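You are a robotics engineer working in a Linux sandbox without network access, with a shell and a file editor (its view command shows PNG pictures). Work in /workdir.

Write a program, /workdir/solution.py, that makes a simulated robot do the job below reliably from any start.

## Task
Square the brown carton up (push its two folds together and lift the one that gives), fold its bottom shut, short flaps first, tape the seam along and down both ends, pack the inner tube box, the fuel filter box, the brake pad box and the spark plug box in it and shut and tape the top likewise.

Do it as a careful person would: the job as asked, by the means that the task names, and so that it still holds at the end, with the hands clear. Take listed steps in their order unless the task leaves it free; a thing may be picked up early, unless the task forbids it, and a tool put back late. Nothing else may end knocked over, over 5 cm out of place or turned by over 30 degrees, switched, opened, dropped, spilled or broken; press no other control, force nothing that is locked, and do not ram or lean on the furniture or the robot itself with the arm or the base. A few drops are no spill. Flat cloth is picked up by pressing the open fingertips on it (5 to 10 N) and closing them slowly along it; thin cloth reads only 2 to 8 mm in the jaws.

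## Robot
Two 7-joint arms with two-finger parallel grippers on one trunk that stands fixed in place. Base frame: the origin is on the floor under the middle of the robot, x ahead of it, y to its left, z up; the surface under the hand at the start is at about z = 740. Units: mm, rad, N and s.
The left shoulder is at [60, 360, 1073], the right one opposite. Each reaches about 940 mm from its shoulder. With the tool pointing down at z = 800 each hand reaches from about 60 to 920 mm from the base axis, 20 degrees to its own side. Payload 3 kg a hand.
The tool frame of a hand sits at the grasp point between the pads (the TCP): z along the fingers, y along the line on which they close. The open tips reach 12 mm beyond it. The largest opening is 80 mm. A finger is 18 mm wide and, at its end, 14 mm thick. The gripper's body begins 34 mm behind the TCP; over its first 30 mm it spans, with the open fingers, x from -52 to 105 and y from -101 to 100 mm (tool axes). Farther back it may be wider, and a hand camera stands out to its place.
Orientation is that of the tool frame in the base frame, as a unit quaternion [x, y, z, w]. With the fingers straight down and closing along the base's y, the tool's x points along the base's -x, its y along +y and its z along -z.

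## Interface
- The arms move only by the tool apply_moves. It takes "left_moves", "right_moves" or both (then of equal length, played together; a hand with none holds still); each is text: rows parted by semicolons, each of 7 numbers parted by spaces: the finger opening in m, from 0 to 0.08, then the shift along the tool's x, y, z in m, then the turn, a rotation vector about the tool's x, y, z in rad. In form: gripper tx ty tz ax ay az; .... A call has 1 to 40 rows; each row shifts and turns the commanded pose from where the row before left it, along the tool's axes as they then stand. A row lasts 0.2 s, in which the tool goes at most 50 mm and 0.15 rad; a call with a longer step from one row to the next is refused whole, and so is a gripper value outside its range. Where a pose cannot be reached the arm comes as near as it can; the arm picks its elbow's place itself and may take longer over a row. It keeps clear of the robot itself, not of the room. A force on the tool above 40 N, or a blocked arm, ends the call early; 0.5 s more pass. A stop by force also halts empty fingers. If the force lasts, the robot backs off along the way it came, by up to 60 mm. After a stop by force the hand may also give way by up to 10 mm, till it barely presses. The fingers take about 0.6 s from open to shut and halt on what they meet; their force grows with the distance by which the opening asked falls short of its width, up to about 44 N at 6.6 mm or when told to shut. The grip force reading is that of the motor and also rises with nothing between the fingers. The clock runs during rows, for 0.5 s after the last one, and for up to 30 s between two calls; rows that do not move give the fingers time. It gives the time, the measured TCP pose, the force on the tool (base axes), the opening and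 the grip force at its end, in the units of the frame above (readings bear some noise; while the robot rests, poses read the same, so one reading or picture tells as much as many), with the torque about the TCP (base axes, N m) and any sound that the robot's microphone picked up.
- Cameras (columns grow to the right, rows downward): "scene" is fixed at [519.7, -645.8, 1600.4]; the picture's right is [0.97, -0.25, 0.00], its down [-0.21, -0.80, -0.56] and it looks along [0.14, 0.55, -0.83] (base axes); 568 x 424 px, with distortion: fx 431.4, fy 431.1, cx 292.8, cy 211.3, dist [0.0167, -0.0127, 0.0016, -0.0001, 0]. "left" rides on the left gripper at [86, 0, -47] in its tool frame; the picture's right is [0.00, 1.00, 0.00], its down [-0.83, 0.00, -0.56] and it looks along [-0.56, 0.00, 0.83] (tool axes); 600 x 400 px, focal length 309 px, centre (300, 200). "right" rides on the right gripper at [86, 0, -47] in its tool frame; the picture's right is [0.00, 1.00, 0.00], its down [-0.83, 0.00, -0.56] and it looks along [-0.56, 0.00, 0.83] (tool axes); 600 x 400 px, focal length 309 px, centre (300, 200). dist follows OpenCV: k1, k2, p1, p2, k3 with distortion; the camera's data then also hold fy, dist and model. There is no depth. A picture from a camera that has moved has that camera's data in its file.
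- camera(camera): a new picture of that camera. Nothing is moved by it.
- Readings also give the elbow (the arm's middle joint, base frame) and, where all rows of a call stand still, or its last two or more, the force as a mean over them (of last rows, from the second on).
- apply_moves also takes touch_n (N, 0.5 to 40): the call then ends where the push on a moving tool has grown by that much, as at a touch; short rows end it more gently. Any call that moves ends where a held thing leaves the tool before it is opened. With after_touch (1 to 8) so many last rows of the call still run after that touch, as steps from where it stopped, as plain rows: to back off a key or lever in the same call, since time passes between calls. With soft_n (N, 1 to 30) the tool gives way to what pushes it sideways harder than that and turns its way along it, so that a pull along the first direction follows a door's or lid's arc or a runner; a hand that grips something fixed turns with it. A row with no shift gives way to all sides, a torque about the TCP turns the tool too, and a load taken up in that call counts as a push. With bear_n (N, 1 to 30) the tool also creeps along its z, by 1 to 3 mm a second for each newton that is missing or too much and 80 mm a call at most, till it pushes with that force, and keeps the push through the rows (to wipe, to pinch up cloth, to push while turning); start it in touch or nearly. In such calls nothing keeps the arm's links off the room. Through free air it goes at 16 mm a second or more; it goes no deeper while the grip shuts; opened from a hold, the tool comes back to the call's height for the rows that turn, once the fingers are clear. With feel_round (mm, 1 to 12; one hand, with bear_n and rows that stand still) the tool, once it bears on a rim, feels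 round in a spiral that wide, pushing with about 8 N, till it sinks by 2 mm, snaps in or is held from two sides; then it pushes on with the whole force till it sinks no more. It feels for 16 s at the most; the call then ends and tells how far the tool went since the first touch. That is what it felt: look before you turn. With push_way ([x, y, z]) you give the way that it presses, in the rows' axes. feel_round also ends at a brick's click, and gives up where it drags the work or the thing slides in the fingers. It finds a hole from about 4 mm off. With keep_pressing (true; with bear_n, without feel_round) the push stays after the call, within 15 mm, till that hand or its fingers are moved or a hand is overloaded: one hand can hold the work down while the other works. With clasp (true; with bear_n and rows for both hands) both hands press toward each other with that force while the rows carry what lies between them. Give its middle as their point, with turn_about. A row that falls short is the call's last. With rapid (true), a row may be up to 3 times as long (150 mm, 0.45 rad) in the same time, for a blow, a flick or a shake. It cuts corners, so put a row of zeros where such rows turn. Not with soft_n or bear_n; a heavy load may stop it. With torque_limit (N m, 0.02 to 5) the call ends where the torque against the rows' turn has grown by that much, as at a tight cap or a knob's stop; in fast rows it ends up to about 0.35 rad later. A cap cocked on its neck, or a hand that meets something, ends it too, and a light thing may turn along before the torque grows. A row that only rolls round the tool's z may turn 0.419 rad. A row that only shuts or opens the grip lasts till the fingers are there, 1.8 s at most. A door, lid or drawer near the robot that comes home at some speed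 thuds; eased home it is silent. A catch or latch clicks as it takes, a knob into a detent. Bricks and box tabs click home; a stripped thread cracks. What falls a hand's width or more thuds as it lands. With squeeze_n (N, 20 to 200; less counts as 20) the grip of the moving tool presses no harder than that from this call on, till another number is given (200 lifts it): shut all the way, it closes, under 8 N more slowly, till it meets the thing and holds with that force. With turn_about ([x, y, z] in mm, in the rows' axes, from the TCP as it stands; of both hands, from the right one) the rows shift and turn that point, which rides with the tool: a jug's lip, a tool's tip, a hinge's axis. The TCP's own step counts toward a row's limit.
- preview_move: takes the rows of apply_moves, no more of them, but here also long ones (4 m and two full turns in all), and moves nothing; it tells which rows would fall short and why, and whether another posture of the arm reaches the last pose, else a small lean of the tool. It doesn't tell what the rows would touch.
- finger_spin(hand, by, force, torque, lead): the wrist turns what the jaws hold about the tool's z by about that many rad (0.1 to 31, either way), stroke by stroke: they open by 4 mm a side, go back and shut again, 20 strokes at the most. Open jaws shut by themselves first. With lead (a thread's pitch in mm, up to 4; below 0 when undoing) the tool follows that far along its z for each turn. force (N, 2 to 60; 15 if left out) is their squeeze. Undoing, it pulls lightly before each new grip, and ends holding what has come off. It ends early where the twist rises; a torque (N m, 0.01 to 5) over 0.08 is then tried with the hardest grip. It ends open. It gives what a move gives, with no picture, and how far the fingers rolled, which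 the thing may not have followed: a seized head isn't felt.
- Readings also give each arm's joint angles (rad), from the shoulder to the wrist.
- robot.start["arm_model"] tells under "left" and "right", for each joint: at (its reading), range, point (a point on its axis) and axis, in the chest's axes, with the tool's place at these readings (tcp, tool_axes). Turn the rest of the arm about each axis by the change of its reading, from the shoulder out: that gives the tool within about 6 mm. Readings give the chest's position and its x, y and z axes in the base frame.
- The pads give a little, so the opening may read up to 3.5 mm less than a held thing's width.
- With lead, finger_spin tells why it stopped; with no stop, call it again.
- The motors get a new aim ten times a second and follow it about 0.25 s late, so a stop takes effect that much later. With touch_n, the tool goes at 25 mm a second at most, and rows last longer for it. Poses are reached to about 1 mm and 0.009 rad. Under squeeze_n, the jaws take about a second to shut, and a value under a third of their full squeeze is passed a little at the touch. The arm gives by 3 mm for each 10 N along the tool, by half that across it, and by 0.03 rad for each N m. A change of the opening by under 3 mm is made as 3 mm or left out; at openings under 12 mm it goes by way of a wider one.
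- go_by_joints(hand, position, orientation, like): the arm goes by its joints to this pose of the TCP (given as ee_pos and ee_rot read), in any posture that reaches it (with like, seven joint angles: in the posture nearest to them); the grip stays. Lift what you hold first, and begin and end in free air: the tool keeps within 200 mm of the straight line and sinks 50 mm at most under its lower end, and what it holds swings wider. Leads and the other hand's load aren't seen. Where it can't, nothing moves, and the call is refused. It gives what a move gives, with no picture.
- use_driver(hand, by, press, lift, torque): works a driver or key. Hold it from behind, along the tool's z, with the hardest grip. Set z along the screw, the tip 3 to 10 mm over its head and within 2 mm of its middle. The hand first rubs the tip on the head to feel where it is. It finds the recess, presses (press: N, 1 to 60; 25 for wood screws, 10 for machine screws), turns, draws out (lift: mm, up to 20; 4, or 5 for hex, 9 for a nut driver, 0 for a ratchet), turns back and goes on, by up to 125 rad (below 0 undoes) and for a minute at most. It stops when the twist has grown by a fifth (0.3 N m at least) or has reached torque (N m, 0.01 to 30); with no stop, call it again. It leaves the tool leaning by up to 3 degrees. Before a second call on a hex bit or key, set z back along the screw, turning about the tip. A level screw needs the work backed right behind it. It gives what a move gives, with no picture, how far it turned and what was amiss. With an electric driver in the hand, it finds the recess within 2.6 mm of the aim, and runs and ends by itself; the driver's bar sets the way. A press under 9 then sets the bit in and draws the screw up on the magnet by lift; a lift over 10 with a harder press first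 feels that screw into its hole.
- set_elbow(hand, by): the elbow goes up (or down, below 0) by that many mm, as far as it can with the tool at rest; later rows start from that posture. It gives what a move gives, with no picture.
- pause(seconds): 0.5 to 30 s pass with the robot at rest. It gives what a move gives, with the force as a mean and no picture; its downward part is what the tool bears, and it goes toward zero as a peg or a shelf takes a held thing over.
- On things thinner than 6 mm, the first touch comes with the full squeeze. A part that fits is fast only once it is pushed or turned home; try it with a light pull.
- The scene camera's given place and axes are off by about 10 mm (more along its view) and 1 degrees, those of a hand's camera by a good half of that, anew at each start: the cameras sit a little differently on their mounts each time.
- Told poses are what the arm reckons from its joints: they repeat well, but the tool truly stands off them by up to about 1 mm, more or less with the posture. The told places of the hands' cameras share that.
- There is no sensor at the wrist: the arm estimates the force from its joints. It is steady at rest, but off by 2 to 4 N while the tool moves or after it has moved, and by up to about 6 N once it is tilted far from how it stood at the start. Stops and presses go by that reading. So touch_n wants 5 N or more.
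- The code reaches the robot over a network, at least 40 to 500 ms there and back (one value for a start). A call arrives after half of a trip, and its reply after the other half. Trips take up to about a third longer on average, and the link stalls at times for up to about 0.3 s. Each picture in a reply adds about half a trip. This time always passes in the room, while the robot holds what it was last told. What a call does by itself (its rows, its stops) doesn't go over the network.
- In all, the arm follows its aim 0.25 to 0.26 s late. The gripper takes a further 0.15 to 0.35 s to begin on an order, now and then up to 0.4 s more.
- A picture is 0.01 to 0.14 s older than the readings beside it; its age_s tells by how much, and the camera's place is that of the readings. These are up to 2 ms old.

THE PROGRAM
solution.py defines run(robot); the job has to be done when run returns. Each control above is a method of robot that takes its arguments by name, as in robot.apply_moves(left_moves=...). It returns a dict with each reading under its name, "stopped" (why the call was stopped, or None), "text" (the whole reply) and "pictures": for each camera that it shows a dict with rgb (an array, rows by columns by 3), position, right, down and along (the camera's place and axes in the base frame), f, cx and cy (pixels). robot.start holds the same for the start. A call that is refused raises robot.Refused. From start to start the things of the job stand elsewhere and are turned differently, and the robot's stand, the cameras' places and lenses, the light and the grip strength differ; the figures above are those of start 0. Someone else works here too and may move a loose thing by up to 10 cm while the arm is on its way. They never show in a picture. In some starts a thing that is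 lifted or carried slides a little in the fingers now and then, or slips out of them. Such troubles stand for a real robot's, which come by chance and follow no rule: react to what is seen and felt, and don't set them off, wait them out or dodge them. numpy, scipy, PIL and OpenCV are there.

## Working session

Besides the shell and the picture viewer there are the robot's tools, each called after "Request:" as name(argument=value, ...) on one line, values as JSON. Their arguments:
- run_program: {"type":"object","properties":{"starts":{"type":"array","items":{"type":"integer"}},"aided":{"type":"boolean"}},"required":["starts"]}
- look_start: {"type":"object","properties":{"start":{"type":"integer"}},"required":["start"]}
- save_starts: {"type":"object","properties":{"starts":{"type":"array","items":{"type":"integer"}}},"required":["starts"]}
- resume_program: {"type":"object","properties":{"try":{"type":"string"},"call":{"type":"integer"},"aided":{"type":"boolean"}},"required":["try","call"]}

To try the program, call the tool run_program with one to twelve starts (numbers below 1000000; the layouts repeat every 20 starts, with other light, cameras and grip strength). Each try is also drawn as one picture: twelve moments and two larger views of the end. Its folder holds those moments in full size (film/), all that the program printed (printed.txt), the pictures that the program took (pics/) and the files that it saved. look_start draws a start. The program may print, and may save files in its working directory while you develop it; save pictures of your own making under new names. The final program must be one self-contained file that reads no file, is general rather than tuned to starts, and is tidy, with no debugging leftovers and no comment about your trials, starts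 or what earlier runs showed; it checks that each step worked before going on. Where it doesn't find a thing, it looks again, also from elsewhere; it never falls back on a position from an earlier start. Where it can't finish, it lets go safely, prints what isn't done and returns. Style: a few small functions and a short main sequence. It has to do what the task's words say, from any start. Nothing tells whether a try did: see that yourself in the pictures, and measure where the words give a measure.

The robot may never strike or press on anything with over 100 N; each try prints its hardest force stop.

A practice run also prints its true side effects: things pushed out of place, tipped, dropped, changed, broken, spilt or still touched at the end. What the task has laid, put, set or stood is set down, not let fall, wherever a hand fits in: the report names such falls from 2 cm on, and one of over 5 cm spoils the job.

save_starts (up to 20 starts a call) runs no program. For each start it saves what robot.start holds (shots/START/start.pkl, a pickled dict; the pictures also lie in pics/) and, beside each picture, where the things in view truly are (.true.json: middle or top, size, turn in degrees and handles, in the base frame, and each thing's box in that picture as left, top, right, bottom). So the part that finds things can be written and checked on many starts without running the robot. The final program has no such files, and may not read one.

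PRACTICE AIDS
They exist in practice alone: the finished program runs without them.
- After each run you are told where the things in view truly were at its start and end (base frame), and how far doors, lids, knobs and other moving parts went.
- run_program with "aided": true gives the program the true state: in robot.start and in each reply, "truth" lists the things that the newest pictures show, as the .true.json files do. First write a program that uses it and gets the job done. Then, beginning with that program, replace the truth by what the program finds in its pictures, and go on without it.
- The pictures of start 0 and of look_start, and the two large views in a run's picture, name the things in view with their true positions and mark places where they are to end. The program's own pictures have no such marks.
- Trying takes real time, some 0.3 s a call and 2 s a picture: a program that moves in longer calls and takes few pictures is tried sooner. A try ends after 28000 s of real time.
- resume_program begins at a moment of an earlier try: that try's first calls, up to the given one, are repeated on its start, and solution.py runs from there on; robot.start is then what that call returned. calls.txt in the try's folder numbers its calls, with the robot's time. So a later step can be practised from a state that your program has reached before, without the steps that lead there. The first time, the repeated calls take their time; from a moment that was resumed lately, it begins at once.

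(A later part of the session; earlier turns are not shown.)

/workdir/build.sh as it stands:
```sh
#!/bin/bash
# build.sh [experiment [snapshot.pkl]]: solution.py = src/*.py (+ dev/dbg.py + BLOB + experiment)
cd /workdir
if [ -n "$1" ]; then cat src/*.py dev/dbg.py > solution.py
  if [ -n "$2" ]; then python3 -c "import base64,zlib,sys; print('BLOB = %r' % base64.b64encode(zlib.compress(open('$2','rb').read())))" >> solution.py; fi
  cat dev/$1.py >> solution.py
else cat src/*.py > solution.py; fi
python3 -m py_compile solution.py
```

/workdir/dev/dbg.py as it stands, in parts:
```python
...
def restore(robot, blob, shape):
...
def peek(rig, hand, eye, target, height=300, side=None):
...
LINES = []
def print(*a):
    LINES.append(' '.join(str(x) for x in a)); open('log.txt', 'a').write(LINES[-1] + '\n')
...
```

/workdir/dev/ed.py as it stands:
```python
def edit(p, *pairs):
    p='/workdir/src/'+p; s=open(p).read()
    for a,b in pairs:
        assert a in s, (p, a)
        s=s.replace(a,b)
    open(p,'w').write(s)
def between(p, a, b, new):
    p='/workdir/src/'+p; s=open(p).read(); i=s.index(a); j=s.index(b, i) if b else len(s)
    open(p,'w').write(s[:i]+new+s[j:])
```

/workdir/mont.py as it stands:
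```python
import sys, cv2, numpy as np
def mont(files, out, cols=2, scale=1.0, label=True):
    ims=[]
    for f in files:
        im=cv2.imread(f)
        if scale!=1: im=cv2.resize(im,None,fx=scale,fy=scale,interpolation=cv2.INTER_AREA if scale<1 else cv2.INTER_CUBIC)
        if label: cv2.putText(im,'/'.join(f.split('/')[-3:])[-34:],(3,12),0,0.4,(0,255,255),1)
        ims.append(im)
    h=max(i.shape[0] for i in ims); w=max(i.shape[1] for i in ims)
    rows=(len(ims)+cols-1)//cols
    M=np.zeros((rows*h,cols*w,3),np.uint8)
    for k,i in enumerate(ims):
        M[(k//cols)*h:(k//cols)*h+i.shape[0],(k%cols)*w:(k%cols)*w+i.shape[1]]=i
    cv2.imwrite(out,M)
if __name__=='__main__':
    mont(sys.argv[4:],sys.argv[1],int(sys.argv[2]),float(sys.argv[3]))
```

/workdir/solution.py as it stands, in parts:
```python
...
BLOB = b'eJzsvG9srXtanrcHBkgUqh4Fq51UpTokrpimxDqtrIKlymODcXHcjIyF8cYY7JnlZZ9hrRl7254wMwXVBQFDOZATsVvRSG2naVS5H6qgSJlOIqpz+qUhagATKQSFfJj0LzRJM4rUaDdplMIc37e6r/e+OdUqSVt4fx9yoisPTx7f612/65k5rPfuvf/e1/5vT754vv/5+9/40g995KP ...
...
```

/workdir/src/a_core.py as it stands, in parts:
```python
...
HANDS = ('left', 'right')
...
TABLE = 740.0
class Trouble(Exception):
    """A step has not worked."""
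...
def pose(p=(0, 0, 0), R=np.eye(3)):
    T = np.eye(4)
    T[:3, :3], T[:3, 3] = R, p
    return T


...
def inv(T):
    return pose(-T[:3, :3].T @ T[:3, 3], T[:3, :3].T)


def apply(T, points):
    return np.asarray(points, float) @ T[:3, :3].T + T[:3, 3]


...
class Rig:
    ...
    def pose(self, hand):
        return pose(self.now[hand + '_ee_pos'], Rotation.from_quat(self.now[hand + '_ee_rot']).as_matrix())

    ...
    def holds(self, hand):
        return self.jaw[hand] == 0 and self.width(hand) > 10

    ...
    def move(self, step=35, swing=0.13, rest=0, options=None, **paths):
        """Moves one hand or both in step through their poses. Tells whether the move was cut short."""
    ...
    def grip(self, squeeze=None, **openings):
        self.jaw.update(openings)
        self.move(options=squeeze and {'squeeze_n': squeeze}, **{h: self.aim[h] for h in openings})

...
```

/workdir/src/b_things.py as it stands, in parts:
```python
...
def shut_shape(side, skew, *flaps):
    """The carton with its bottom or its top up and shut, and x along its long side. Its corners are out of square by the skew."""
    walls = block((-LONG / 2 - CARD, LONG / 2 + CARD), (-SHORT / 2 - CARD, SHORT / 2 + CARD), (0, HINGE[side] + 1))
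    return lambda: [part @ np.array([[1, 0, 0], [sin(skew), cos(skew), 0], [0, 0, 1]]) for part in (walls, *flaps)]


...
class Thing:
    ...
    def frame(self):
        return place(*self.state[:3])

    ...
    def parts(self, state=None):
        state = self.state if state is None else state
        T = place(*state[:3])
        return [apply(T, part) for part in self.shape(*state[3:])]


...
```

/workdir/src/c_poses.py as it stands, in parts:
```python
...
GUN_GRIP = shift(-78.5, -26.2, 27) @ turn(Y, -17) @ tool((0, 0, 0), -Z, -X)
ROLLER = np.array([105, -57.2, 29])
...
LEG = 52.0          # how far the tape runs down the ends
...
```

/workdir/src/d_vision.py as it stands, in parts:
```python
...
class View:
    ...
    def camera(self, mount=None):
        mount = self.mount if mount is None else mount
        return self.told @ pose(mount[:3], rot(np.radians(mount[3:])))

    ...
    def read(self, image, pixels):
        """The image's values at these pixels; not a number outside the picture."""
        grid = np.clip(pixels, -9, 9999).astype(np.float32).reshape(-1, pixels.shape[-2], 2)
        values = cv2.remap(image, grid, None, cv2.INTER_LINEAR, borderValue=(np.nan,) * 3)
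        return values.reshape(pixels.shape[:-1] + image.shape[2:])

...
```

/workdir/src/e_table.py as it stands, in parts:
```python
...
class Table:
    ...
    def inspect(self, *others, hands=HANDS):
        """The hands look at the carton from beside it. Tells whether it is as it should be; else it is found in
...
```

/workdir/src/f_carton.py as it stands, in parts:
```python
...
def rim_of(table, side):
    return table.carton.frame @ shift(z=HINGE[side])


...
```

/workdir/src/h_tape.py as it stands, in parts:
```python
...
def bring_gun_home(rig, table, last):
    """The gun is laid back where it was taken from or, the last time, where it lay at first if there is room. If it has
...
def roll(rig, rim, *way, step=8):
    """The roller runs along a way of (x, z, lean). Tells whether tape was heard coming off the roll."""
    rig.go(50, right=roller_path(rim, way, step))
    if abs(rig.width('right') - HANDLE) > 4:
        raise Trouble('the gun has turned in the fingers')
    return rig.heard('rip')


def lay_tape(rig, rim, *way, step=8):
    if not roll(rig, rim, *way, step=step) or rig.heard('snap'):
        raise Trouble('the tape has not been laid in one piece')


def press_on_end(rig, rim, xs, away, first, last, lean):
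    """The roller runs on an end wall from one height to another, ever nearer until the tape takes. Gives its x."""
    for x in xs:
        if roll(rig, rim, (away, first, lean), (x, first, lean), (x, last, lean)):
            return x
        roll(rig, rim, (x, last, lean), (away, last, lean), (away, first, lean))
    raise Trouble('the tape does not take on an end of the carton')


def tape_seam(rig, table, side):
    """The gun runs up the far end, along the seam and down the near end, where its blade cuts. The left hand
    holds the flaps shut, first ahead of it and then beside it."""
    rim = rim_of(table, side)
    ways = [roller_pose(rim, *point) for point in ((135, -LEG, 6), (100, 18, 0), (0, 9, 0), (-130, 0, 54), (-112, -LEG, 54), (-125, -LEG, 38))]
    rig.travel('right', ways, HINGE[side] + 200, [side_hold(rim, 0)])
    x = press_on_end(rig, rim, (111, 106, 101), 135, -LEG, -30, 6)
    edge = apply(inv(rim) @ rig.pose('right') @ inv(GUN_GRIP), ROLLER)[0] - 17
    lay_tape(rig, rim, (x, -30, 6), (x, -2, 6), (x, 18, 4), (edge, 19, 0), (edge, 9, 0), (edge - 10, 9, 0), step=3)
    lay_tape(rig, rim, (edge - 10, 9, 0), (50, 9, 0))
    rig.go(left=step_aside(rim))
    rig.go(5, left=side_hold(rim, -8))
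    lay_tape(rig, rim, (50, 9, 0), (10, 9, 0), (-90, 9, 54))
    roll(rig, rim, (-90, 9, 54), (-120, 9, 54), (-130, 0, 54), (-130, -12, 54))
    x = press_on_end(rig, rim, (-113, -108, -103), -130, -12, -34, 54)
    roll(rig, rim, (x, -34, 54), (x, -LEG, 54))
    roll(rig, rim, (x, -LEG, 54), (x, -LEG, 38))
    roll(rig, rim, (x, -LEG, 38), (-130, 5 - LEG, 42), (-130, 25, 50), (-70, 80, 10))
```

```bash
cd /workdir; cat > /tmp/p.py <<'EOF'
exec(open('/workdir/dev/ed.py').read())
between('src/h_tape.py', 'def press_on_end', 'def tape_seam', '''def press_on_end(rig, rim, xs, away, first, last, lean, deeper):
    """The roller runs on an end wall from one height to another, ever nearer until the tape takes. It is aimed deeper
    as it runs, since the gun yields in the fingers. Gives its last x."""
    for x in xs:
        end = x + deeper
        if roll(rig, rim, (away, first, lean), (x, first, lean), (end, last, lean)):
            return end
        roll(rig, rim, (end, last, lean), (away, last, lean), (away, first, lean))
    raise Trouble('the tape does not take on an end of the carton')


''')
edit('src/h_tape.py',
 ("""    x = press_on_end(rig, rim, (111, 106, 101), 135, -LEG, -30, 6)
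    edge = apply(inv(rim) @ rig.pose('right') @ inv(GUN_GRIP), ROLLER)[0] - 17
    lay_tape(rig, rim, (x, -30, 6), (x, -2, 6), (x, 18, 4), (edge, 19, 0), (edge, 9, 0), (edge - 10, 9, 0), step=3)
    lay_tape(rig, rim, (edge - 10, 9, 0), (50, 9, 0))
""", """    x = press_on_end(rig, rim, (113, 108, 103), 135, -LEG, -32, 6, -5)
    roll(rig, rim, (x, -32, 6), (x - 9, -3, 12))
    lay_tape(rig, rim, (x - 9, -3, 12), (x - 6, 18, 6), (x - 9, 19, 0), (x - 9, 9, 0), (x - 19, 9, 0), step=3)
    lay_tape(rig, rim, (x - 19, 9, 0), (50, 9, 0))
"""),
 ("""    x = press_on_end(rig, rim, (-113, -108, -103), -130, -12, -34, 54)
    roll(rig, rim, (x, -34, 54), (x, -LEG, 54))
    roll(rig, rim, (x, -LEG, 54), (x, -LEG, 38))
    roll(rig, rim, (x, -LEG, 38), (-130, 5 - LEG, 42), (-130, 25, 50), (-70, 80, 10))
""", """    x = press_on_end(rig, rim, (-115, -110, -105), -130, -12, -34, 54, 3)
    roll(rig, rim, (x, -34, 54), (x + 3, -LEG, 54))
    roll(rig, rim, (x + 3, -LEG, 54), (x + 1, -LEG, 38))
    roll(rig, rim, (x + 1, -LEG, 38), (-130, 5 - LEG, 42), (-130, 25, 50), (-70, 80, 10))
"""))
EOF
cat dev/ed.py; python3 /tmp/p.py
cat > dev/e33.py <<'EOF'
def run(robot):
    global PEEK
    PEEK = True
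    rig, table = restore(robot, BLOB, shut_shape('bottom', 1.8))
    side = 'bottom'
    try:
        print('grip', rig.now['right_grasp_force'])
        table.home = table.gun.frame
        tape_seam(rig, table, side)
        rig.move(left=pose(60 * table.carton.frame[:3, 1] + 90 * Z) @ rig.aim['left'])
        bring_gun_home(rig, table, False)
        table.inspect()
    except Exception: print(traceback.format_exc()[-600:])
    builtins.print('\n'.join(l[:150] for l in LINES if l.strip() and 'heard:' not in l))
EOF
./build.sh e33 runs/114_start308/snap_100.pkl
```

```text
def edit(p, *pairs):
    p='/workdir/src/'+p; s=open(p).read()
    for a,b in pairs:
        assert a in s, (p, a)
        s=s.replace(a,b)
    open(p,'w').write(s)
def between(p, a, b, new):
    p='/workdir/src/'+p; s=open(p).read(); i=s.index(a); j=s.index(b, i) if b else len(s)
    open(p,'w').write(s[:i]+new+s[j:])Traceback (most recent call last):
  File "/tmp/p.py", line 2, in <module>
    between('src/h_tape.py', 'def press_on_end', 'def tape_seam', '''def press_on_end(rig, rim, xs, away, first, last, lean, deeper):
    ~~~~~~~^^^^^^^^^^^^^^^^^^^^^^^^^^^^^^^^^^^^^^^^^^^^^^^^^^^^^^^^^^^^^^^^^^^^^^^^^^^^^^^^^^^^^^^^^^^^^^^^^^^^^^^^^^^^^^^^^^^^^^^^^^
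        """The roller runs on an end wall from one height to another, ever nearer until the tape takes. It is aimed deeper
        ^^^^^^^^^^^^^^^^^^^^^^^^^^^^^^^^^^^^^^^^^^^^^^^^^^^^^^^^^^^^^^^^^^^^^^^^^^^^^^^^^^^^^^^^^^^^^^^^^^^^^^^^^^^^^^^^^^
    ...<8 lines>...
    
    
    ''')
    ^^^^
  File "<string>", line 8, in between
FileNotFoundError: [Errno 2] No such file or directory: '/workdir/src/src/h_tape.py'
```

Request:
resume_program(try="114_start308", call=100, aided=true)

```text
start 308: the program ran to its end; ended at 291 s after 33 calls; force stops 0; side effects: pc carton front bottom is still touched; pc gun is still touched; picture: runs/118_start308/film.png
truly, at the start (base frame, mm): brown carton middle [569.0, -190.0, 742.0], turned -59.0 degrees; inner tube box middle [816.0, 94.0, 762.0], turned 85.0 degrees; brown carton inside top [526.0, -215.0, 818.0], turned -59.0 degrees; fuel filter box middle [615.0, 119.0, 760.0], turned -64.0 degrees; brake pad box middle [497.0, 138.0, 751.0], turned 109.0 degrees; spark plug box middle [685.0, 23.0, 753.0], turned -12.0 degrees; brown carton left bottom flap middle [476.0, -210.0, 748.0], turned to 0.0 degrees (shut 90.0, open 0.0); brown carton front bottom flap middle [488.0, -238.0, 742.0], turned to 0.0 degrees (shut 90.0, open 0.0); brown carton back bottom flap middle [566.0, -367.0, 751.0], turned to 0.0 degrees (shut 90.0, open 0.0); brown carton left wall middle [553.0, -164.0, 748.0], turned to 2.0 degrees (shut 90.0, open 0.0); brown carton back wall middle [646.0, -318.0, 751.0], turned to 178.0 degrees (shut 90.0, open 0.0); brown carton left top flap middle [630.0, -117.0, 748.0], turned to 0.0 degrees (shut 90.0, open 0.0); brown carton front top flap middle [649.0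, -141.0, 742.0], turned to 0.0 degrees (shut 90.0, open 0.0); brown carton back top flap middle [727.0, -269.0, 751.0], turned to 0.0 degrees (shut 90.0, open 0.0); blue tape gun middle [669.0, -520.0, 769.0], turned 22.0 degrees
truly, at the end (base frame, mm): brown carton middle [517.0, -132.0, 871.0], turned -150.0 degrees; inner tube box middle [816.0, 94.0, 762.0], turned 85.0 degrees; brown carton inside top [554.0, -198.0, 921.0], turned -150.0 degrees; fuel filter box middle [615.0, 119.0, 760.0], turned -64.0 degrees; brake pad box middle [497.0, 138.0, 751.0], turned 109.0 degrees; spark plug box middle [685.0, 23.0, 753.0], turned -12.0 degrees; brown carton front bottom flap middle [535.0, -165.0, 927.0], turned to 90.3 degrees (shut 90.0, open 0.0); blue tape gun middle [364.0, -312.0, 1028.0], turned 30.0 degrees; brown carton left bottom flap middle [611.0, -165.0, 923.0], turned to 90.0 degrees (shut 90.0, open 0.0); brown carton right bottom flap middle [493.0, -235.0, 923.0], turned to 90.0 degrees (shut 90.0, open 0.0); brown carton front top flap middle [517.0, -132.0, 778.0], turned to 0.3 degrees (shut 90.0, open 0.0); brown carton back bottom flap middle [568.0, -235.0, 927.0], turned to 90.3 degrees (shut 90.0, open 0.0); brown carton left wall middle [645.0, -147.0, 871.0], turned to 87.4 degrees (shut 90.0, open 0.0); brown carton right wall middle [459.0, -253.0, 871.0], turned to 87.4 degrees (shut 90.0, open 0.0); brown carton back wall middle [587.0, -268.0, 871.0], turned to 92.6 degrees (shut 90.0, open 0.0); brown carton left top flap middle [645.0, -148.0, 782.0], turned to 0.0 degrees (shut 90.0, open 0.0)
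truly, parts that move: brown carton left bottom flap turns from 90 (shut) to 0 (open) degrees: 0 at the start, 0 to 90 on the way, 90 at the end; brown carton front bottom flap turns from 90 (shut) to 0 (open) degrees: 0 at the start, 0 to 90.3 on the way, 90.3 at the end; brown carton back bottom flap turns from 90 (shut) to 0 (open) degrees: 0 at the start, 0 to 90.3 on the way, 90.3 at the end; brown carton left wall turns from 90 (shut) to 0 (open) degrees: 2 at the start, 2 to 87.4 on the way, 87.4 at the end; brown carton back wall turns from 90 (shut) to 0 (open) degrees: 178 at the start, 92.6 to 178 on the way, 92.6 at the end; brown carton left top flap turns from 90 (shut) to 0 (open) degrees: 0 at the start, 0 to 0 on the way, 0 at the end; brown carton front top flap turns from 90 (shut) to 0 (open) degrees: 0 at the start, -0.1 to 0.6 on the way, 0.3 at the end; brown carton back top flap turns from 90 (shut) to 0 (open) degrees: 0 at the start, 0 to 0 on the way, 0 at the end
grip 21.4
  #2 [111 -30   6] tw 1.8 piv -0.2 c[ 3.6  1.6 -0.1] w22.6 [ 5.2  0.  -6.1] 90 90 0 [ 7.2 73.8]  
  #4 [135. -52.   6.] tw -0.6 piv -0.4 c[ 4.6 -0.6 -0.4] w22.1 [-0.1 -0.  -2.9] 90 90 0 [ 8.  73.2]  
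  #6 [106 -30   6] tw 3.1 piv -0.1 c[ 4.4  3.  -0.6] w23.1 [ 4.6 -1.1 -6.2] 90 90 0 [ 7.2 73.8]  
  #8 [135. -52.   6.] tw -0.3 piv -0.7 c[ 6.7  0.2 -0.1] w22.1 [-0.2 -0.3 -3.9] 90 90 0 [ 8.  73.2]  
  #10 [101 -30   6] tw 4.8 piv -1.3 c[6.1 4.2 0.6] w23.4 [ 3.8 -0.2 -6.7] 90 90 0 [ 7.2 73.8]  rip 
  #12 [80.  9.  0.] tw -0.7 piv -0.7 c[8.9 0.2 0.1] w22.1 [ 4.1 -0.3 18.2] 90 90 0 [ 8.5 74.1]  rip, rip 
  #14 [50  9  0] tw -1.1 piv -0.3 c[ 8.6 -0.5  0.4] w22.1 [ 5.1  0.9 19.4] 90 90 0 [ 8.5 74.1]  rip 
  #18 [-90   9  54] tw 1.1 piv 0.3 c[ 4.6  1.4 -1.4] w22.6 [1.6 0.2 0.6] 90 90 -0 [ 8.  73.2]  rip, rip, rip 
  #20 [-130  -12   54] tw -2.2 piv -0.1 c[ 6.  -1.4 -0.5] w22.4 [ 0.8  0.1 -5.1] 90 90 -0 [ 8.  73.2]  rip 
  #22 [-113  -34   54] tw -4.4 piv -0.8 c[ 7.2 -2.6  0.1] w22.9 [-3.4  0.1 -3.9] 90 90 0 [ 8.  73.2]  
  #24 [-130  -12   54] tw -4.0 piv -0.2 c[ 7.  -3.1 -0.4] w22.9 [ 0.8 -0.  -6.8] 90 90 0 [ 8.  73.2]  
  #26 [-108  -34   54] tw -6.1 piv -1.0 c[ 8.  -4.8  0.3] w23.9 [-2.   0.4 -2.7] 90 90 0 [ 8.  73.2]  
  #28 [-130  -12   54] tw -6.3 piv -1.4 c[ 8.3 -4.7  0.9] w23.9 [ 0.3 -0.4 -5.5] 90 90 0 [ 8.  73.2]  
  #30 [-103  -34   54] tw -8.0 piv -1.8 c[ 8.4 -6.4  1. ] w24.2 [-2.  -0.4 -4.8] 90 90 0 [ 8.9 72.7]  
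  #32 [-130  -12   54] tw -7.7 piv -1.8 c[ 8.1 -6.2  1.1] w24.2 [ 1.2 -0.3 -6.2] 90 90 0 [ 8.9 72.7]  
olution.py", line 1789, in run
    tape_seam(rig, table, side)
    ~~~~~~~~~^^^^^^^^^^^^^^^^^^
  File "solution.py", line 1731, in g
    out = f(rig,
```

```bash
cd /workdir; sed -i "s#'src/h_tape.py'#'h_tape.py'#g" /tmp/p.py; python3 /tmp/p.py && ./build.sh e33 runs/114_start308/snap_100.pkl; tail -32 src/h_tape.py; grep -h "54\]\|38\]" runs/114_start311/log.txt runs/114_start302/log.txt runs/114_start316/log.txt | cut -c1-150
```

```text
        raise Trouble('the tape has not been laid in one piece')


def press_on_end(rig, rim, xs, away, first, last, lean, deeper):
    """The roller runs on an end wall from one height to another, ever nearer until the tape takes. It is aimed deeper
    as it runs, since the gun yields in the fingers. Gives its last x."""
    for x in xs:
        end = x + deeper
        if roll(rig, rim, (away, first, lean), (x, first, lean), (end, last, lean)):
            return end
        roll(rig, rim, (end, last, lean), (away, last, lean), (away, first, lean))
    raise Trouble('the tape does not take on an end of the carton')


def tape_seam(rig, table, side):
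    """The gun runs up the far end, along the seam and down the near end, where its blade cuts. The left hand
    holds the flaps shut, first ahead of it and then beside it."""
    rim = rim_of(table, side)
    ways = [roller_pose(rim, *point) for point in ((135, -LEG, 6), (100, 18, 0), (0, 9, 0), (-130, 0, 54), (-112, -LEG, 54), (-125, -LEG, 38))]
    rig.travel('right', ways, HINGE[side] + 200, [side_hold(rim, 0)])
    x = press_on_end(rig, rim, (113, 108, 103), 135, -LEG, -32, 6, -5)
    roll(rig, rim, (x, -32, 6), (x - 9, -3, 12))
    lay_tape(rig, rim, (x - 9, -3, 12), (x - 6, 18, 6), (x - 9, 19, 0), (x - 9, 9, 0), (x - 19, 9, 0), step=3)
    lay_tape(rig, rim, (x - 19, 9, 0), (50, 9, 0))
    rig.go(left=step_aside(rim))
    rig.go(5, left=side_hold(rim, -8))
    lay_tape(rig, rim, (50, 9, 0), (10, 9, 0), (-90, 9, 54))
    roll(rig, rim, (-90, 9, 54), (-120, 9, 54), (-130, 0, 54), (-130, -12, 54))
    x = press_on_end(rig, rim, (-115, -110, -105), -130, -12, -34, 54, 3)
    roll(rig, rim, (x, -34, 54), (x + 3, -LEG, 54))
    roll(rig, rim, (x + 3, -LEG, 54), (x + 1, -LEG, 38))
    roll(rig, rim, (x + 1, -LEG, 38), (-130, 5 - LEG, 42), (-130, 25, 50), (-70, 80, 10))
  #140 [-90   9  54] tw -0.4 piv -0.6 c[2.2 0.3 0.7] w21.9 [ 0.  -0.9 -0.3] 90 90 -0 [ 9.4 72.3]  rip, rip, rip, rip 
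  #142 [-130  -12   54] tw -0.7 piv -0.2 c[2.5 0.2 0.1] w21.9 [-1.8 -0.7 -3.6] 90 90 -0 [ 9.4 72.3]  
  #144 [-113  -34   54] tw -1.0 piv -0.3 c[ 1.9  0.1 -0.1] w22.1 [-2.3 -2.2 -5.7] 90 90 0 [ 9.4 72.3]  rip 
  #367 [-90   9  54] tw 1.3 piv -0.4 c[2.3 1.3 1.5] w22.4 [-0.8 -2.   0.9] 90 90 [-4.7 73.8]  rip, rip, rip, rip 
  #369 [-130  -12   54] tw -1.7 piv -0.3 c[4.1 0.1 2.3] w22.3 [-0.2 -1.8 -4.2] 90 90 [-4.7 73.8]  rip 
  #371 [-113  -34   54] tw -5.2 piv -1.2 c[ 5.1 -3.   2.2] w23.3 [-5.3 -2.3 -1.7] 90 90 [-4.7 73.8]  rip 
  #104 [-90   9  54] tw -0.6 piv -0.4 c[1.9 0.2 0.8] w22.1 [-2.3 -0.7  7.6] 90 90 -0 [ 3.2 73.5]  rip, rip, rip, rip 
  #106 [-130  -12   54] tw -0.3 piv -0.5 c[ 1.8 -0.2  0.9] w22.1 [-2.9 -0.5  0.2] 90 90 -0 [ 3.2 73.5]  
  #108 [-113  -34   54] tw -1.0 piv -0.5 c[1.6 0.3 0.6] w22.1 [-6.6 -0.9  2.4] 90 90 2 [ 4.8 72.4]  rip 
  #329 [-90   9  54] tw -0.4 piv -0.1 c[ 2.9 -0.1 -0.7] w21.8 [-0.1 -1.3  8.7] 90 90 [-1.7 74.4]  rip, rip, rip, rip 
  #331 [-130  -12   54] tw -1.3 piv -0.1 c[ 2.6 -0.8 -0.1] w22.1 [-0.5 -2.2  1.3] 90 90 [-1.7 74.4]  rip 
  #333 [-113  -34   54] tw -0.7 piv 0.2 c[ 2.7 -0.3 -0.5] w21.8 [-9.3 -2.9  3.3] 90 90 [ 0.5 74.4]  rip 
  #121 [-90   9  54] tw -0.1 piv 0.3 c[ 2.4  0.7 -0.1] w22.1 [0.6 2.9 6.8] 90 90 -0 [ 5.4 73.6]  rip, rip, rip, rip 
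  #123 [-130  -12   54] tw -0.7 piv 0.2 c[ 3.9  0.2 -0.4] w22.1 [-2.4  1.5 -3.1] 90 90 -0 [ 5.4 73.6]  rip 
  #125 [-113  -34   54] tw -1.5 piv -0.2 c[ 3.4 -0.9 -0.1] w22.1 [-3.9  1.4 -0.8] 90 90 1 [ 7.1 72.5]  rip 
  #326 [-90   9  54] tw 0.7 piv -0.2 c[ 3.6  1.4 -0.2] w22.1 [-0.3  0.5  5.3] 90 90 [-4.1 74.2]  rip, rip, rip, rip 
  #328 [-130  -12   54] tw -1.6 piv 0.8 c[ 4.2 -0.2 -1.9] w22.1 [ 0.2  0.4 -2.6] 90 90 [-4.1 74.2]  rip 
  #330 [-113  -34   54] tw -3.3 piv 0.4 c[ 4.5 -1.8 -1.3] w22.4 [-8.   2.3  0. ] 90 90 [-4.1 74.2]  rip 
```

Request:
resume_program(try="114_start308", call=100, aided=true)

```text
start 308: the program ran to its end; ended at 308 s after 38 calls; force stops 0; side effects: none; picture: runs/119_start308/film.png
truly, at the start (base frame, mm): brown carton middle [569.0, -190.0, 742.0], turned -59.0 degrees; inner tube box middle [816.0, 94.0, 762.0], turned 85.0 degrees; brown carton inside top [526.0, -215.0, 818.0], turned -59.0 degrees; fuel filter box middle [615.0, 119.0, 760.0], turned -64.0 degrees; brake pad box middle [497.0, 138.0, 751.0], turned 109.0 degrees; spark plug box middle [685.0, 23.0, 753.0], turned -12.0 degrees; brown carton left bottom flap middle [476.0, -210.0, 748.0], turned to 0.0 degrees (shut 90.0, open 0.0); brown carton front bottom flap middle [488.0, -238.0, 742.0], turned to 0.0 degrees (shut 90.0, open 0.0); brown carton back bottom flap middle [566.0, -367.0, 751.0], turned to 0.0 degrees (shut 90.0, open 0.0); brown carton left wall middle [553.0, -164.0, 748.0], turned to 2.0 degrees (shut 90.0, open 0.0); brown carton back wall middle [646.0, -318.0, 751.0], turned to 178.0 degrees (shut 90.0, open 0.0); brown carton left top flap middle [630.0, -117.0, 748.0], turned to 0.0 degrees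 (shut 90.0, open 0.0); brown carton front top flap middle [649.0, -141.0, 742.0], turned to 0.0 degrees (shut 90.0, open 0.0); brown carton back top flap middle [727.0, -269.0, 751.0], turned to 0.0 degrees (shut 90.0, open 0.0); blue tape gun middle [669.0, -520.0, 769.0], turned 22.0 degrees
truly, at the end (base frame, mm): brown carton middle [517.0, -131.0, 871.0], turned -150.0 degrees; inner tube box middle [816.0, 94.0, 762.0], turned 85.0 degrees; brown carton inside top [555.0, -197.0, 921.0], turned -150.0 degrees; fuel filter box middle [615.0, 119.0, 760.0], turned -64.0 degrees; brake pad box middle [497.0, 138.0, 751.0], turned 109.0 degrees; spark plug box middle [685.0, 23.0, 753.0], turned -12.0 degrees; brown carton front bottom flap middle [536.0, -164.0, 927.0], turned to 90.3 degrees (shut 90.0, open 0.0); brown carton back bottom flap middle [568.0, -234.0, 927.0], turned to 90.3 degrees (shut 90.0, open 0.0); brown carton back wall middle [587.0, -267.0, 871.0], turned to 92.6 degrees (shut 90.0, open 0.0); brown carton left bottom flap middle [611.0, -164.0, 923.0], turned to 90.0 degrees (shut 90.0, open 0.0); brown carton right bottom flap middle [493.0, -234.0, 923.0], turned to 90.0 degrees (shut 90.0, open 0.0); blue tape gun middle [674.0, -522.0, 769.0], turned 22.0 degrees; brown carton right wall middle [459.0, -252.0, 871.0], turned to 87.4 degrees (shut 90.0, open 0.0); brown carton left wall middle [645.0, -146.0, 871.0], turned to 87.4 degrees (shut 90.0, open 0.0); brown carton front top flap middle [517.0, -131.0, 778.0], turned to 1.1 degrees (shut 90.0, open 0.0); brown carton back top flap middle [587.0, -267.0, 778.0], turned to 1.1 degrees (shut 90.0, open 0.0)
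truly, parts that move: brown carton left bottom flap turns from 90 (shut) to 0 (open) degrees: 0 at the start, 0 to 90 on the way, 90 at the end; brown carton front bottom flap turns from 90 (shut) to 0 (open) degrees: 0 at the start, 0 to 90.3 on the way, 90.3 at the end; brown carton back bottom flap turns from 90 (shut) to 0 (open) degrees: 0 at the start, 0 to 90.3 on the way, 90.3 at the end; brown carton left wall turns from 90 (shut) to 0 (open) degrees: 2 at the start, 2 to 87.4 on the way, 87.4 at the end; brown carton back wall turns from 90 (shut) to 0 (open) degrees: 178 at the start, 92.6 to 178 on the way, 92.6 at the end; brown carton left top flap turns from 90 (shut) to 0 (open) degrees: 0 at the start, 0 to 0 on the way, 0 at the end; brown carton front top flap turns from 90 (shut) to 0 (open) degrees: 0 at the start, -0.3 to 1.1 on the way, 1.1 at the end; brown carton back top flap turns from 90 (shut) to 0 (open) degrees: 0 at the start, 0 to 1.1 on the way, 1.1 at the end
grip 21.4
  #2 [108 -32   6] tw 2.3 piv 0.1 c[ 4.   1.7 -1.1] w22.9 [ 4.7 -0.5 -5.2] 90 90 0 [ 7.2 73.8]  
  #4 [135. -52.   6.] tw -0.7 piv -0.4 c[ 5.2 -0.6  0.1] w22.1 [ 0.3 -0.1 -3.8] 90 90 0 [ 8.  73.2]  
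  #6 [103 -32   6] tw 3.4 piv -0.6 c[5.2 3.3 0.1] w23.4 [ 4.6 -1.5 -5.8] 90 90 0 [ 7.2 73.8]  rip 
  #8 [94 -3 12] tw 5.7 piv -1.0 c[4.5 4.5 0.2] w24.2 [ 4.8 -0.5 -5.3] 90 90 0 [ 7.2 73.8]  rip 
  #10 [84  9  0] tw -1.2 piv -0.5 c[ 8.5 -0.5  0.3] w22.1 [ 3.9 -0.5 17.7] 90 90 0 [ 8.5 74.1]  rip, rip 
  #12 [50  9  0] tw -1.1 piv -0.4 c[ 7.3 -1.   0. ] w22.1 [ 3.8  0.6 20.2] 90 90 0 [ 8.5 74.1]  rip 
  #16 [-90   9  54] tw 2.0 piv 0.3 c[ 3.9  2.  -1.1] w22.6 [1.8 0.1 1.7] 90 90 -0 [ 8.  73.2]  rip, rip, rip, rip, rip 
  #18 [-130  -12   54] tw -2.7 piv -0.5 c[ 5.9 -2.   0.1] w22.6 [ 1.3  0.  -4.2] 90 90 -0 [ 8.  73.2]  rip 
  #20 [-112  -34   54] tw -3.9 piv -1.3 c[ 6.  -2.8  0.9] w22.9 [-2.4  0.3 -3.7] 90 90 -0 [ 8.  73.2]  rip 
  #22 [-109.  -52.   54.] tw -5.3 piv -1.4 c[ 6.3 -4.1  0.8] w23.4 [-3.5  1.2 -2.2] 90 90 -0 [ 8.  73.2]  
  #24 [-111.  -52.   38.] tw -5.6 piv -1.6 c[ 6.7 -3.9  1. ] w23.4 [-5.2 -0.  -3. ] 90 90 0 [ 8.9 72.7]  
  #26 [-70  80  10] tw -0.7 piv -0.8 c[ 7.  -0.2 -0. ] w22.1 [-0.4  0.3 -5.3] 90 90 0 [ 8.9 72.7]  snap 
== tape_seam bottom done at call 27 t=284
  #34 t=298 see tape True 0.85 was [ 699.1 -499.4   22.2] is [ 704.1 -500.5   22.8] true [ 674. -522.   22.   29.    0.] 
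== bring_gun_home False done at call 34 t=298
  #38 t=307 see carton True 0.96 was [ 547.4 -198.6   31.5] is [ 551.9 -198.4   30.9] true [ 552. -199. -150.] bbf=90 fbf=90 lbf=90 lw=87 rbf=90
```

```bash
cd /workdir; ls runs/119_start308/pics | tail -12; python3 mont.py v/a.png 2 1 $(ls runs/119_start308/pics/*left.png | tail -3 | head -2)
```

```text
152_scene.json
152_scene.png
154_scene.json
154_scene.png
156_scene.json
156_scene.png
163_right.json
163_right.png
167_left.json
167_left.png
168_right.json
168_right.png
```

View /workdir/v/a.png

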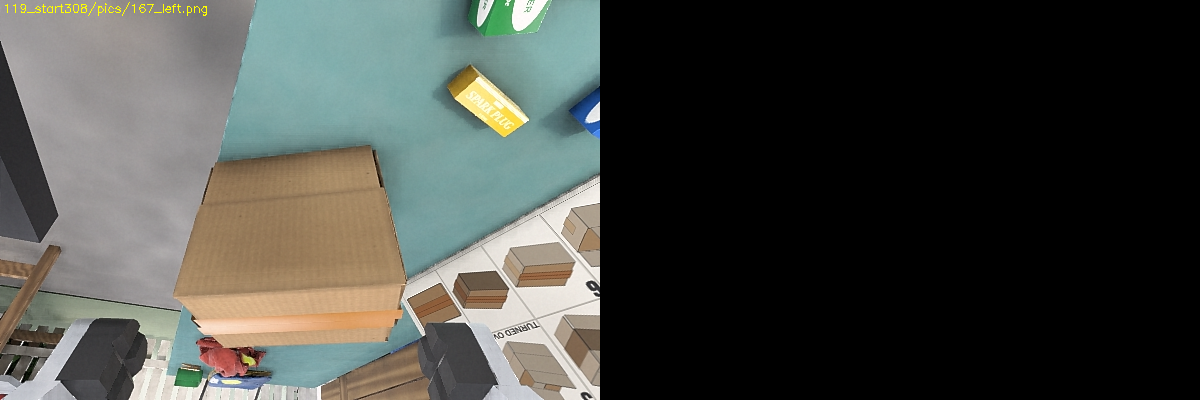

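```bash
cd /workdir; ls runs/118_start308/film runs/118_start308/pics | tail -32
python3 - <<'EOF'
import cv2,glob
fs=sorted(glob.glob('/workdir/runs/118_start308/film/*'))
for f in fs[-3:]: print(f, cv2.imread(f).shape)
EOF
```

```text
runs/118_start308/pics:
132_scene.json
132_scene.png
134_scene.json
134_scene.png
136_scene.json
136_scene.png
138_scene.json
138_scene.png
140_scene.json
140_scene.png
142_scene.json
142_scene.png
144_scene.json
144_scene.png
148_scene.json
148_scene.png
150_scene.json
150_scene.png
152_scene.json
152_scene.png
154_scene.json
154_scene.png
156_scene.json
156_scene.png
158_scene.json
158_scene.png
160_scene.json
160_scene.png
162_scene.json
162_scene.png
/workdir/runs/118_start308/film/09_285s.png (400, 640, 3)
/workdir/runs/118_start308/film/10_291s.png (400, 640, 3)
/workdir/runs/118_start308/film/11_291s.png (400, 640, 3)
```

View /workdir/runs/118_start308/film.png

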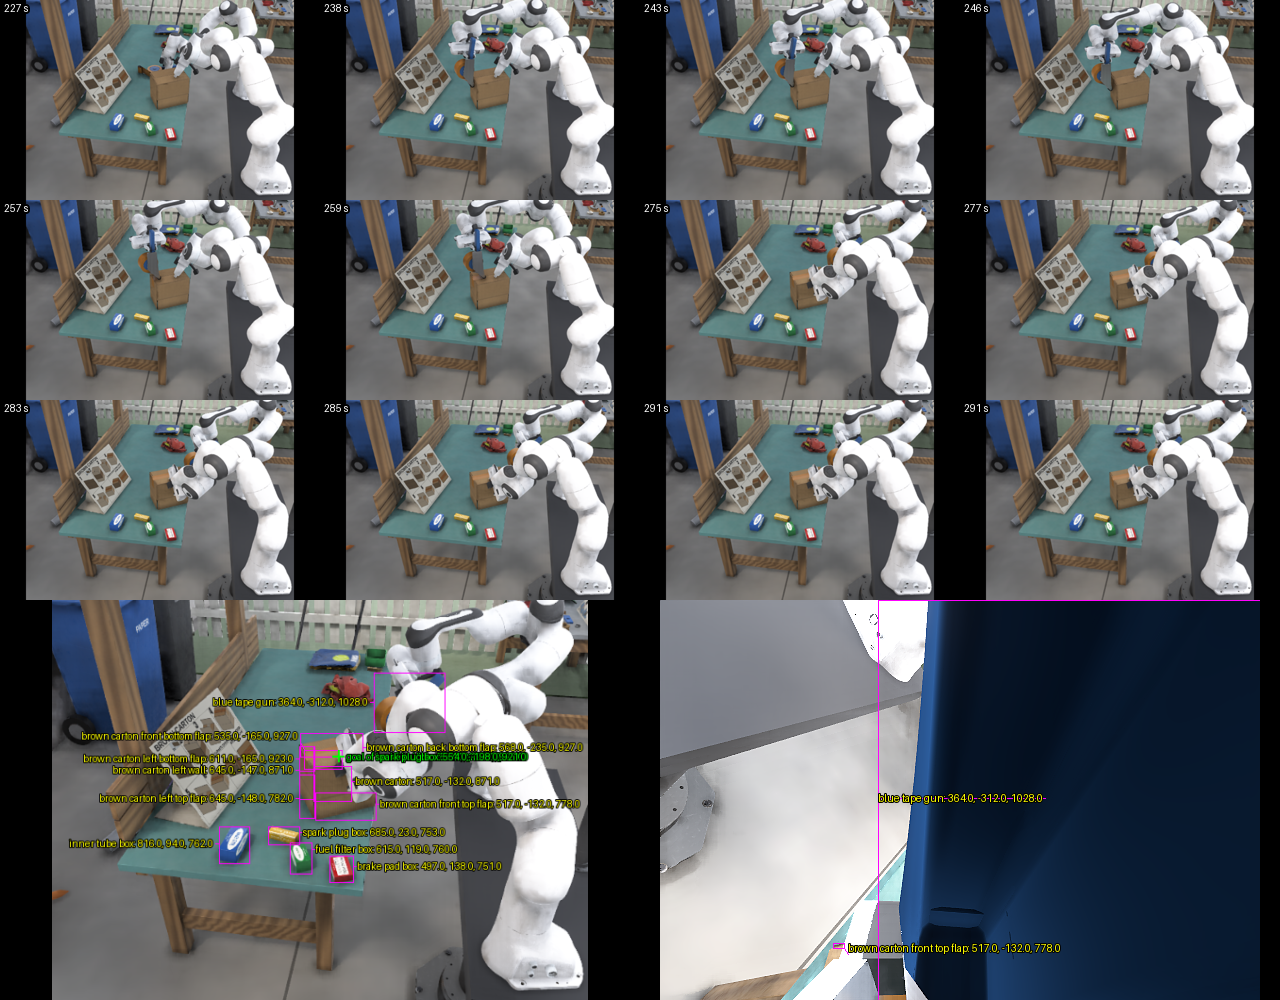

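```bash
cd /workdir; tail -3 runs/118_start308/calls.txt | cut -c1-100; tail -2 runs/119_start308/calls.txt | cut -c1-100
cat >> dev/dbg.py <<'EOF'
def peek_ends(rig, table):
    rim = pose(table.carton.frame[:3, 3] + (table.carton.parts()[0][:, 2].max() - TABLE) * Z, table.carton.frame[:3, :3])
    for s in (-1, 1):
        peek(rig, 'left', apply(rim, (215 * s, 130, 90)), apply(rim, (108 * s, 0, -30)), 330)
        cv2.imwrite('peek_%d.png' % rig.robot.n, rig.robot.camera(camera='left')['pictures']['left']['rgb'][40:360, 120:480, ::-1])
EOF
cat > dev/e34.py <<'EOF'
def run(robot):
    rig, table = restore(robot, BLOB, shut_shape('bottom', 1.8))
    rig.aim = {h: rig.pose(h) for h in HANDS}
    rim = rim_of(table, 'bottom')
    try:
        if rig.holds('right'):
            roll(rig, rim, (-130, -12, 54), (-130, 25, 50), (-70, 80, 10))
            rig.move(left=pose(60 * table.carton.frame[:3, 1] + 90 * Z) @ rig.aim['left'])
            bring_gun_home(rig, table, False)
        peek_ends(rig, table)
    except Exception: print(traceback.format_exc()[-600:])
    builtins.print('\n'.join(l[:150] for l in LINES if l.strip() and 'heard:' not in l))
EOF
sed -i 's/        table.inspect()/        peek_ends(rig, table)/' dev/e33.py
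./build.sh e34 runs/114_start308/snap_100.pkl
```

```text
131 288.2 s camera
132 290.7 s apply_moves
133 291.1 s camera
137 307.2 s camera
138 307.8 s camera
```

Request:
resume_program(try="118_start308", call=133, aided=true)

```text
start 308: the program ran to its end; ended at 321 s after 15 calls; force stops 0; side effects: none; picture: runs/120_start308/film.png
truly, at the start (base frame, mm): brown carton middle [569.0, -190.0, 742.0], turned -59.0 degrees; inner tube box middle [816.0, 94.0, 762.0], turned 85.0 degrees; brown carton inside top [526.0, -215.0, 818.0], turned -59.0 degrees; fuel filter box middle [615.0, 119.0, 760.0], turned -64.0 degrees; brake pad box middle [497.0, 138.0, 751.0], turned 109.0 degrees; spark plug box middle [685.0, 23.0, 753.0], turned -12.0 degrees; brown carton left bottom flap middle [476.0, -210.0, 748.0], turned to 0.0 degrees (shut 90.0, open 0.0); brown carton front bottom flap middle [488.0, -238.0, 742.0], turned to 0.0 degrees (shut 90.0, open 0.0); brown carton back bottom flap middle [566.0, -367.0, 751.0], turned to 0.0 degrees (shut 90.0, open 0.0); brown carton left wall middle [553.0, -164.0, 748.0], turned to 2.0 degrees (shut 90.0, open 0.0); brown carton back wall middle [646.0, -318.0, 751.0], turned to 178.0 degrees (shut 90.0, open 0.0); brown carton left top flap middle [630.0, -117.0, 748.0], turned to 0.0 degrees (shut 90.0, open 0.0); brown carton front top flap middle [649.0, -141.0, 742.0], turned to 0.0 degrees (shut 90.0, open 0.0); brown carton back top flap middle [727.0, -269.0, 751.0], turned to 0.0 degrees (shut 90.0, open 0.0); blue tape gun middle [669.0, -520.0, 769.0], turned 22.0 degrees
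truly, at the end (base frame, mm): brown carton middle [516.0, -130.0, 871.0], turned -150.0 degrees; inner tube box middle [816.0, 94.0, 762.0], turned 85.0 degrees; brown carton inside top [554.0, -197.0, 921.0], turned -150.0 degrees; fuel filter box middle [615.0, 119.0, 760.0], turned -64.0 degrees; brake pad box middle [497.0, 138.0, 751.0], turned 109.0 degrees; spark plug box middle [685.0, 23.0, 753.0], turned -12.0 degrees; blue tape gun middle [674.0, -518.0, 769.0], turned 22.0 degrees; brown carton left bottom flap middle [610.0, -163.0, 923.0], turned to 90.0 degrees (shut 90.0, open 0.0); brown carton left wall middle [644.0, -146.0, 871.0], turned to 87.4 degrees (shut 90.0, open 0.0); brown carton front bottom flap middle [535.0, -164.0, 927.0], turned to 90.3 degrees (shut 90.0, open 0.0); brown carton back bottom flap middle [567.0, -234.0, 927.0], turned to 90.3 degrees (shut 90.0, open 0.0); brown carton left top flap middle [644.0, -146.0, 782.0], turned to 0.0 degrees (shut 90.0, open 0.0); brown carton back wall middle [586.0, -267.0, 871.0], turned to 92.6 degrees (shut 90.0, open 0.0); brown carton front top flap middle [516.0, -131.0, 778.0], turned to 1.2 degrees (shut 90.0, open 0.0); leaflet middle [983.0, -210.0, 873.0], turned -99.0 degrees; red tennis t-shirt middle [614.0, -983.0, 770.0], its own corners (two of the hem, then the upper outer ends) [[534.0, -990.0, 742.0], [613.0, -1013.0, 745.0], [631.0, -1067.0, 741.0], [531.0, -918.0, 741.0]], the middle of its top edge [714.0, -972.0, 749.0], 18% lying open
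truly, parts that move: brown carton left bottom flap turns from 90 (shut) to 0 (open) degrees: 0 at the start, 0 to 90 on the way, 90 at the end; brown carton front bottom flap turns from 90 (shut) to 0 (open) degrees: 0 at the start, 0 to 90.3 on the way, 90.3 at the end; brown carton back bottom flap turns from 90 (shut) to 0 (open) degrees: 0 at the start, 0 to 90.3 on the way, 90.3 at the end; brown carton left wall turns from 90 (shut) to 0 (open) degrees: 2 at the start, 2 to 87.4 on the way, 87.4 at the end; brown carton back wall turns from 90 (shut) to 0 (open) degrees: 178 at the start, 92.6 to 178 on the way, 92.6 at the end; brown carton left top flap turns from 90 (shut) to 0 (open) degrees: 0 at the start, 0 to 0 on the way, 0 at the end; brown carton front top flap turns from 90 (shut) to 0 (open) degrees: 0 at the start, -0.1 to 1.2 on the way, 1.2 at the end; brown carton back top flap turns from 90 (shut) to 0 (open) degrees: 0 at the start, 0 to 0 on the way, 0 at the end
  #1 [-70  80  10] tw -1.5 piv -0.5 c[ 7.9 -1.7  0.2] w22.1 [ 0.4  0.7 -5.2] 90 90 0 [ 8.9 72.7]  
  #9 t=311 see tape True 0.86 was [ 699.3 -497.9   22. ] is [ 704.6 -497.2   22.2] true [ 674. -518.   22.   29.    0.] 
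== bring_gun_home False done at call 9 t=311
```

Request:
resume_program(try="119_start308", call=138, aided=true)

```text
start 308: the program ran to its end; ended at 317 s after 1 calls; force stops 0; side effects: none; picture: runs/121_start308/film.png
truly, at the start (base frame, mm): brown carton middle [569.0, -190.0, 742.0], turned -59.0 degrees; inner tube box middle [816.0, 94.0, 762.0], turned 85.0 degrees; brown carton inside top [526.0, -215.0, 818.0], turned -59.0 degrees; fuel filter box middle [615.0, 119.0, 760.0], turned -64.0 degrees; brake pad box middle [497.0, 138.0, 751.0], turned 109.0 degrees; spark plug box middle [685.0, 23.0, 753.0], turned -12.0 degrees; brown carton left bottom flap middle [476.0, -210.0, 748.0], turned to 0.0 degrees (shut 90.0, open 0.0); brown carton front bottom flap middle [488.0, -238.0, 742.0], turned to 0.0 degrees (shut 90.0, open 0.0); brown carton back bottom flap middle [566.0, -367.0, 751.0], turned to 0.0 degrees (shut 90.0, open 0.0); brown carton left wall middle [553.0, -164.0, 748.0], turned to 2.0 degrees (shut 90.0, open 0.0); brown carton back wall middle [646.0, -318.0, 751.0], turned to 178.0 degrees (shut 90.0, open 0.0); brown carton left top flap middle [630.0, -117.0, 748.0], turned to 0.0 degrees (shut 90.0, open 0.0); brown carton front top flap middle [649.0, -141.0, 742.0], turned to 0.0 degrees (shut 90.0, open 0.0); brown carton back top flap middle [727.0, -269.0, 751.0], turned to 0.0 degrees (shut 90.0, open 0.0); blue tape gun middle [669.0, -520.0, 769.0], turned 22.0 degrees
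truly, at the end (base frame, mm): brown carton middle [517.0, -131.0, 871.0], turned -150.0 degrees; inner tube box middle [816.0, 94.0, 762.0], turned 85.0 degrees; brown carton inside top [555.0, -197.0, 921.0], turned -150.0 degrees; fuel filter box middle [615.0, 119.0, 760.0], turned -64.0 degrees; brake pad box middle [497.0, 138.0, 751.0], turned 109.0 degrees; spark plug box middle [685.0, 23.0, 753.0], turned -12.0 degrees; brown carton front bottom flap middle [536.0, -164.0, 927.0], turned to 90.3 degrees (shut 90.0, open 0.0); brown carton left bottom flap middle [611.0, -164.0, 923.0], turned to 90.0 degrees (shut 90.0, open 0.0); brown carton right bottom flap middle [493.0, -234.0, 923.0], turned to 90.0 degrees (shut 90.0, open 0.0); brown carton back bottom flap middle [568.0, -234.0, 927.0], turned to 90.3 degrees (shut 90.0, open 0.0); brown carton left wall middle [645.0, -146.0, 871.0], turned to 87.4 degrees (shut 90.0, open 0.0); brown carton front top flap middle [517.0, -131.0, 778.0], turned to 1.1 degrees (shut 90.0, open 0.0); brown carton right wall middle [459.0, -252.0, 871.0], turned to 87.4 degrees (shut 90.0, open 0.0); brown carton back wall middle [587.0, -267.0, 871.0], turned to 92.6 degrees (shut 90.0, open 0.0); brown carton left top flap middle [645.0, -146.0, 782.0], turned to 0.0 degrees (shut 90.0, open 0.0); brown carton right top flap middle [459.0, -252.0, 782.0], turned to 0.0 degrees (shut 90.0, open 0.0)
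truly, parts that move: brown carton left bottom flap turns from 90 (shut) to 0 (open) degrees: 0 at the start, 0 to 90 on the way, 90 at the end; brown carton front bottom flap turns from 90 (shut) to 0 (open) degrees: 0 at the start, 0 to 90.3 on the way, 90.3 at the end; brown carton back bottom flap turns from 90 (shut) to 0 (open) degrees: 0 at the start, 0 to 90.3 on the way, 90.3 at the end; brown carton left wall turns from 90 (shut) to 0 (open) degrees: 2 at the start, 2 to 87.4 on the way, 87.4 at the end; brown carton back wall turns from 90 (shut) to 0 (open) degrees: 178 at the start, 92.6 to 178 on the way, 92.6 at the end; brown carton left top flap turns from 90 (shut) to 0 (open) degrees: 0 at the start, 0 to 0 on the way, 0 at the end; brown carton front top flap turns from 90 (shut) to 0 (open) degrees: 0 at the start, -0.3 to 1.1 on the way, 1.1 at the end; brown carton back top flap turns from 90 (shut) to 0 (open) degrees: 0 at the start, 0 to 1.1 on the way, 1.1 at the end
Traceback (most recent call last):
  File "solution.py", line 1794, in run
    roll(rig, rim, (-130, -12, 54), (-130, 25, 50), (-70, 80, 10))
    ~~~~
```

```bash
cd /workdir; python3 mont.py v/a.png 4 0.9 $(ls runs/120_*/peek_* runs/121_*/peek_*)
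```

```text
ls: cannot access 'runs/121_*/peek_*': No such file or directory
```

View /workdir/v/a.png

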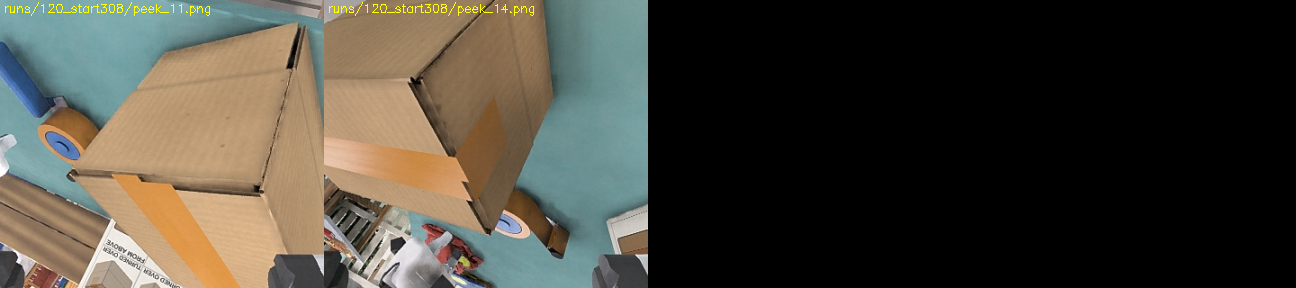

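```bash
cd /workdir; sed -i "s/if rig.holds('right'):/rig.jaw['right'] = 0 if rig.width('right') < 30 else 60\n        if rig.holds('right'):/" dev/e34.py; ./build.sh e34 runs/114_start308/snap_100.pkl
```

```text
(no output)
```

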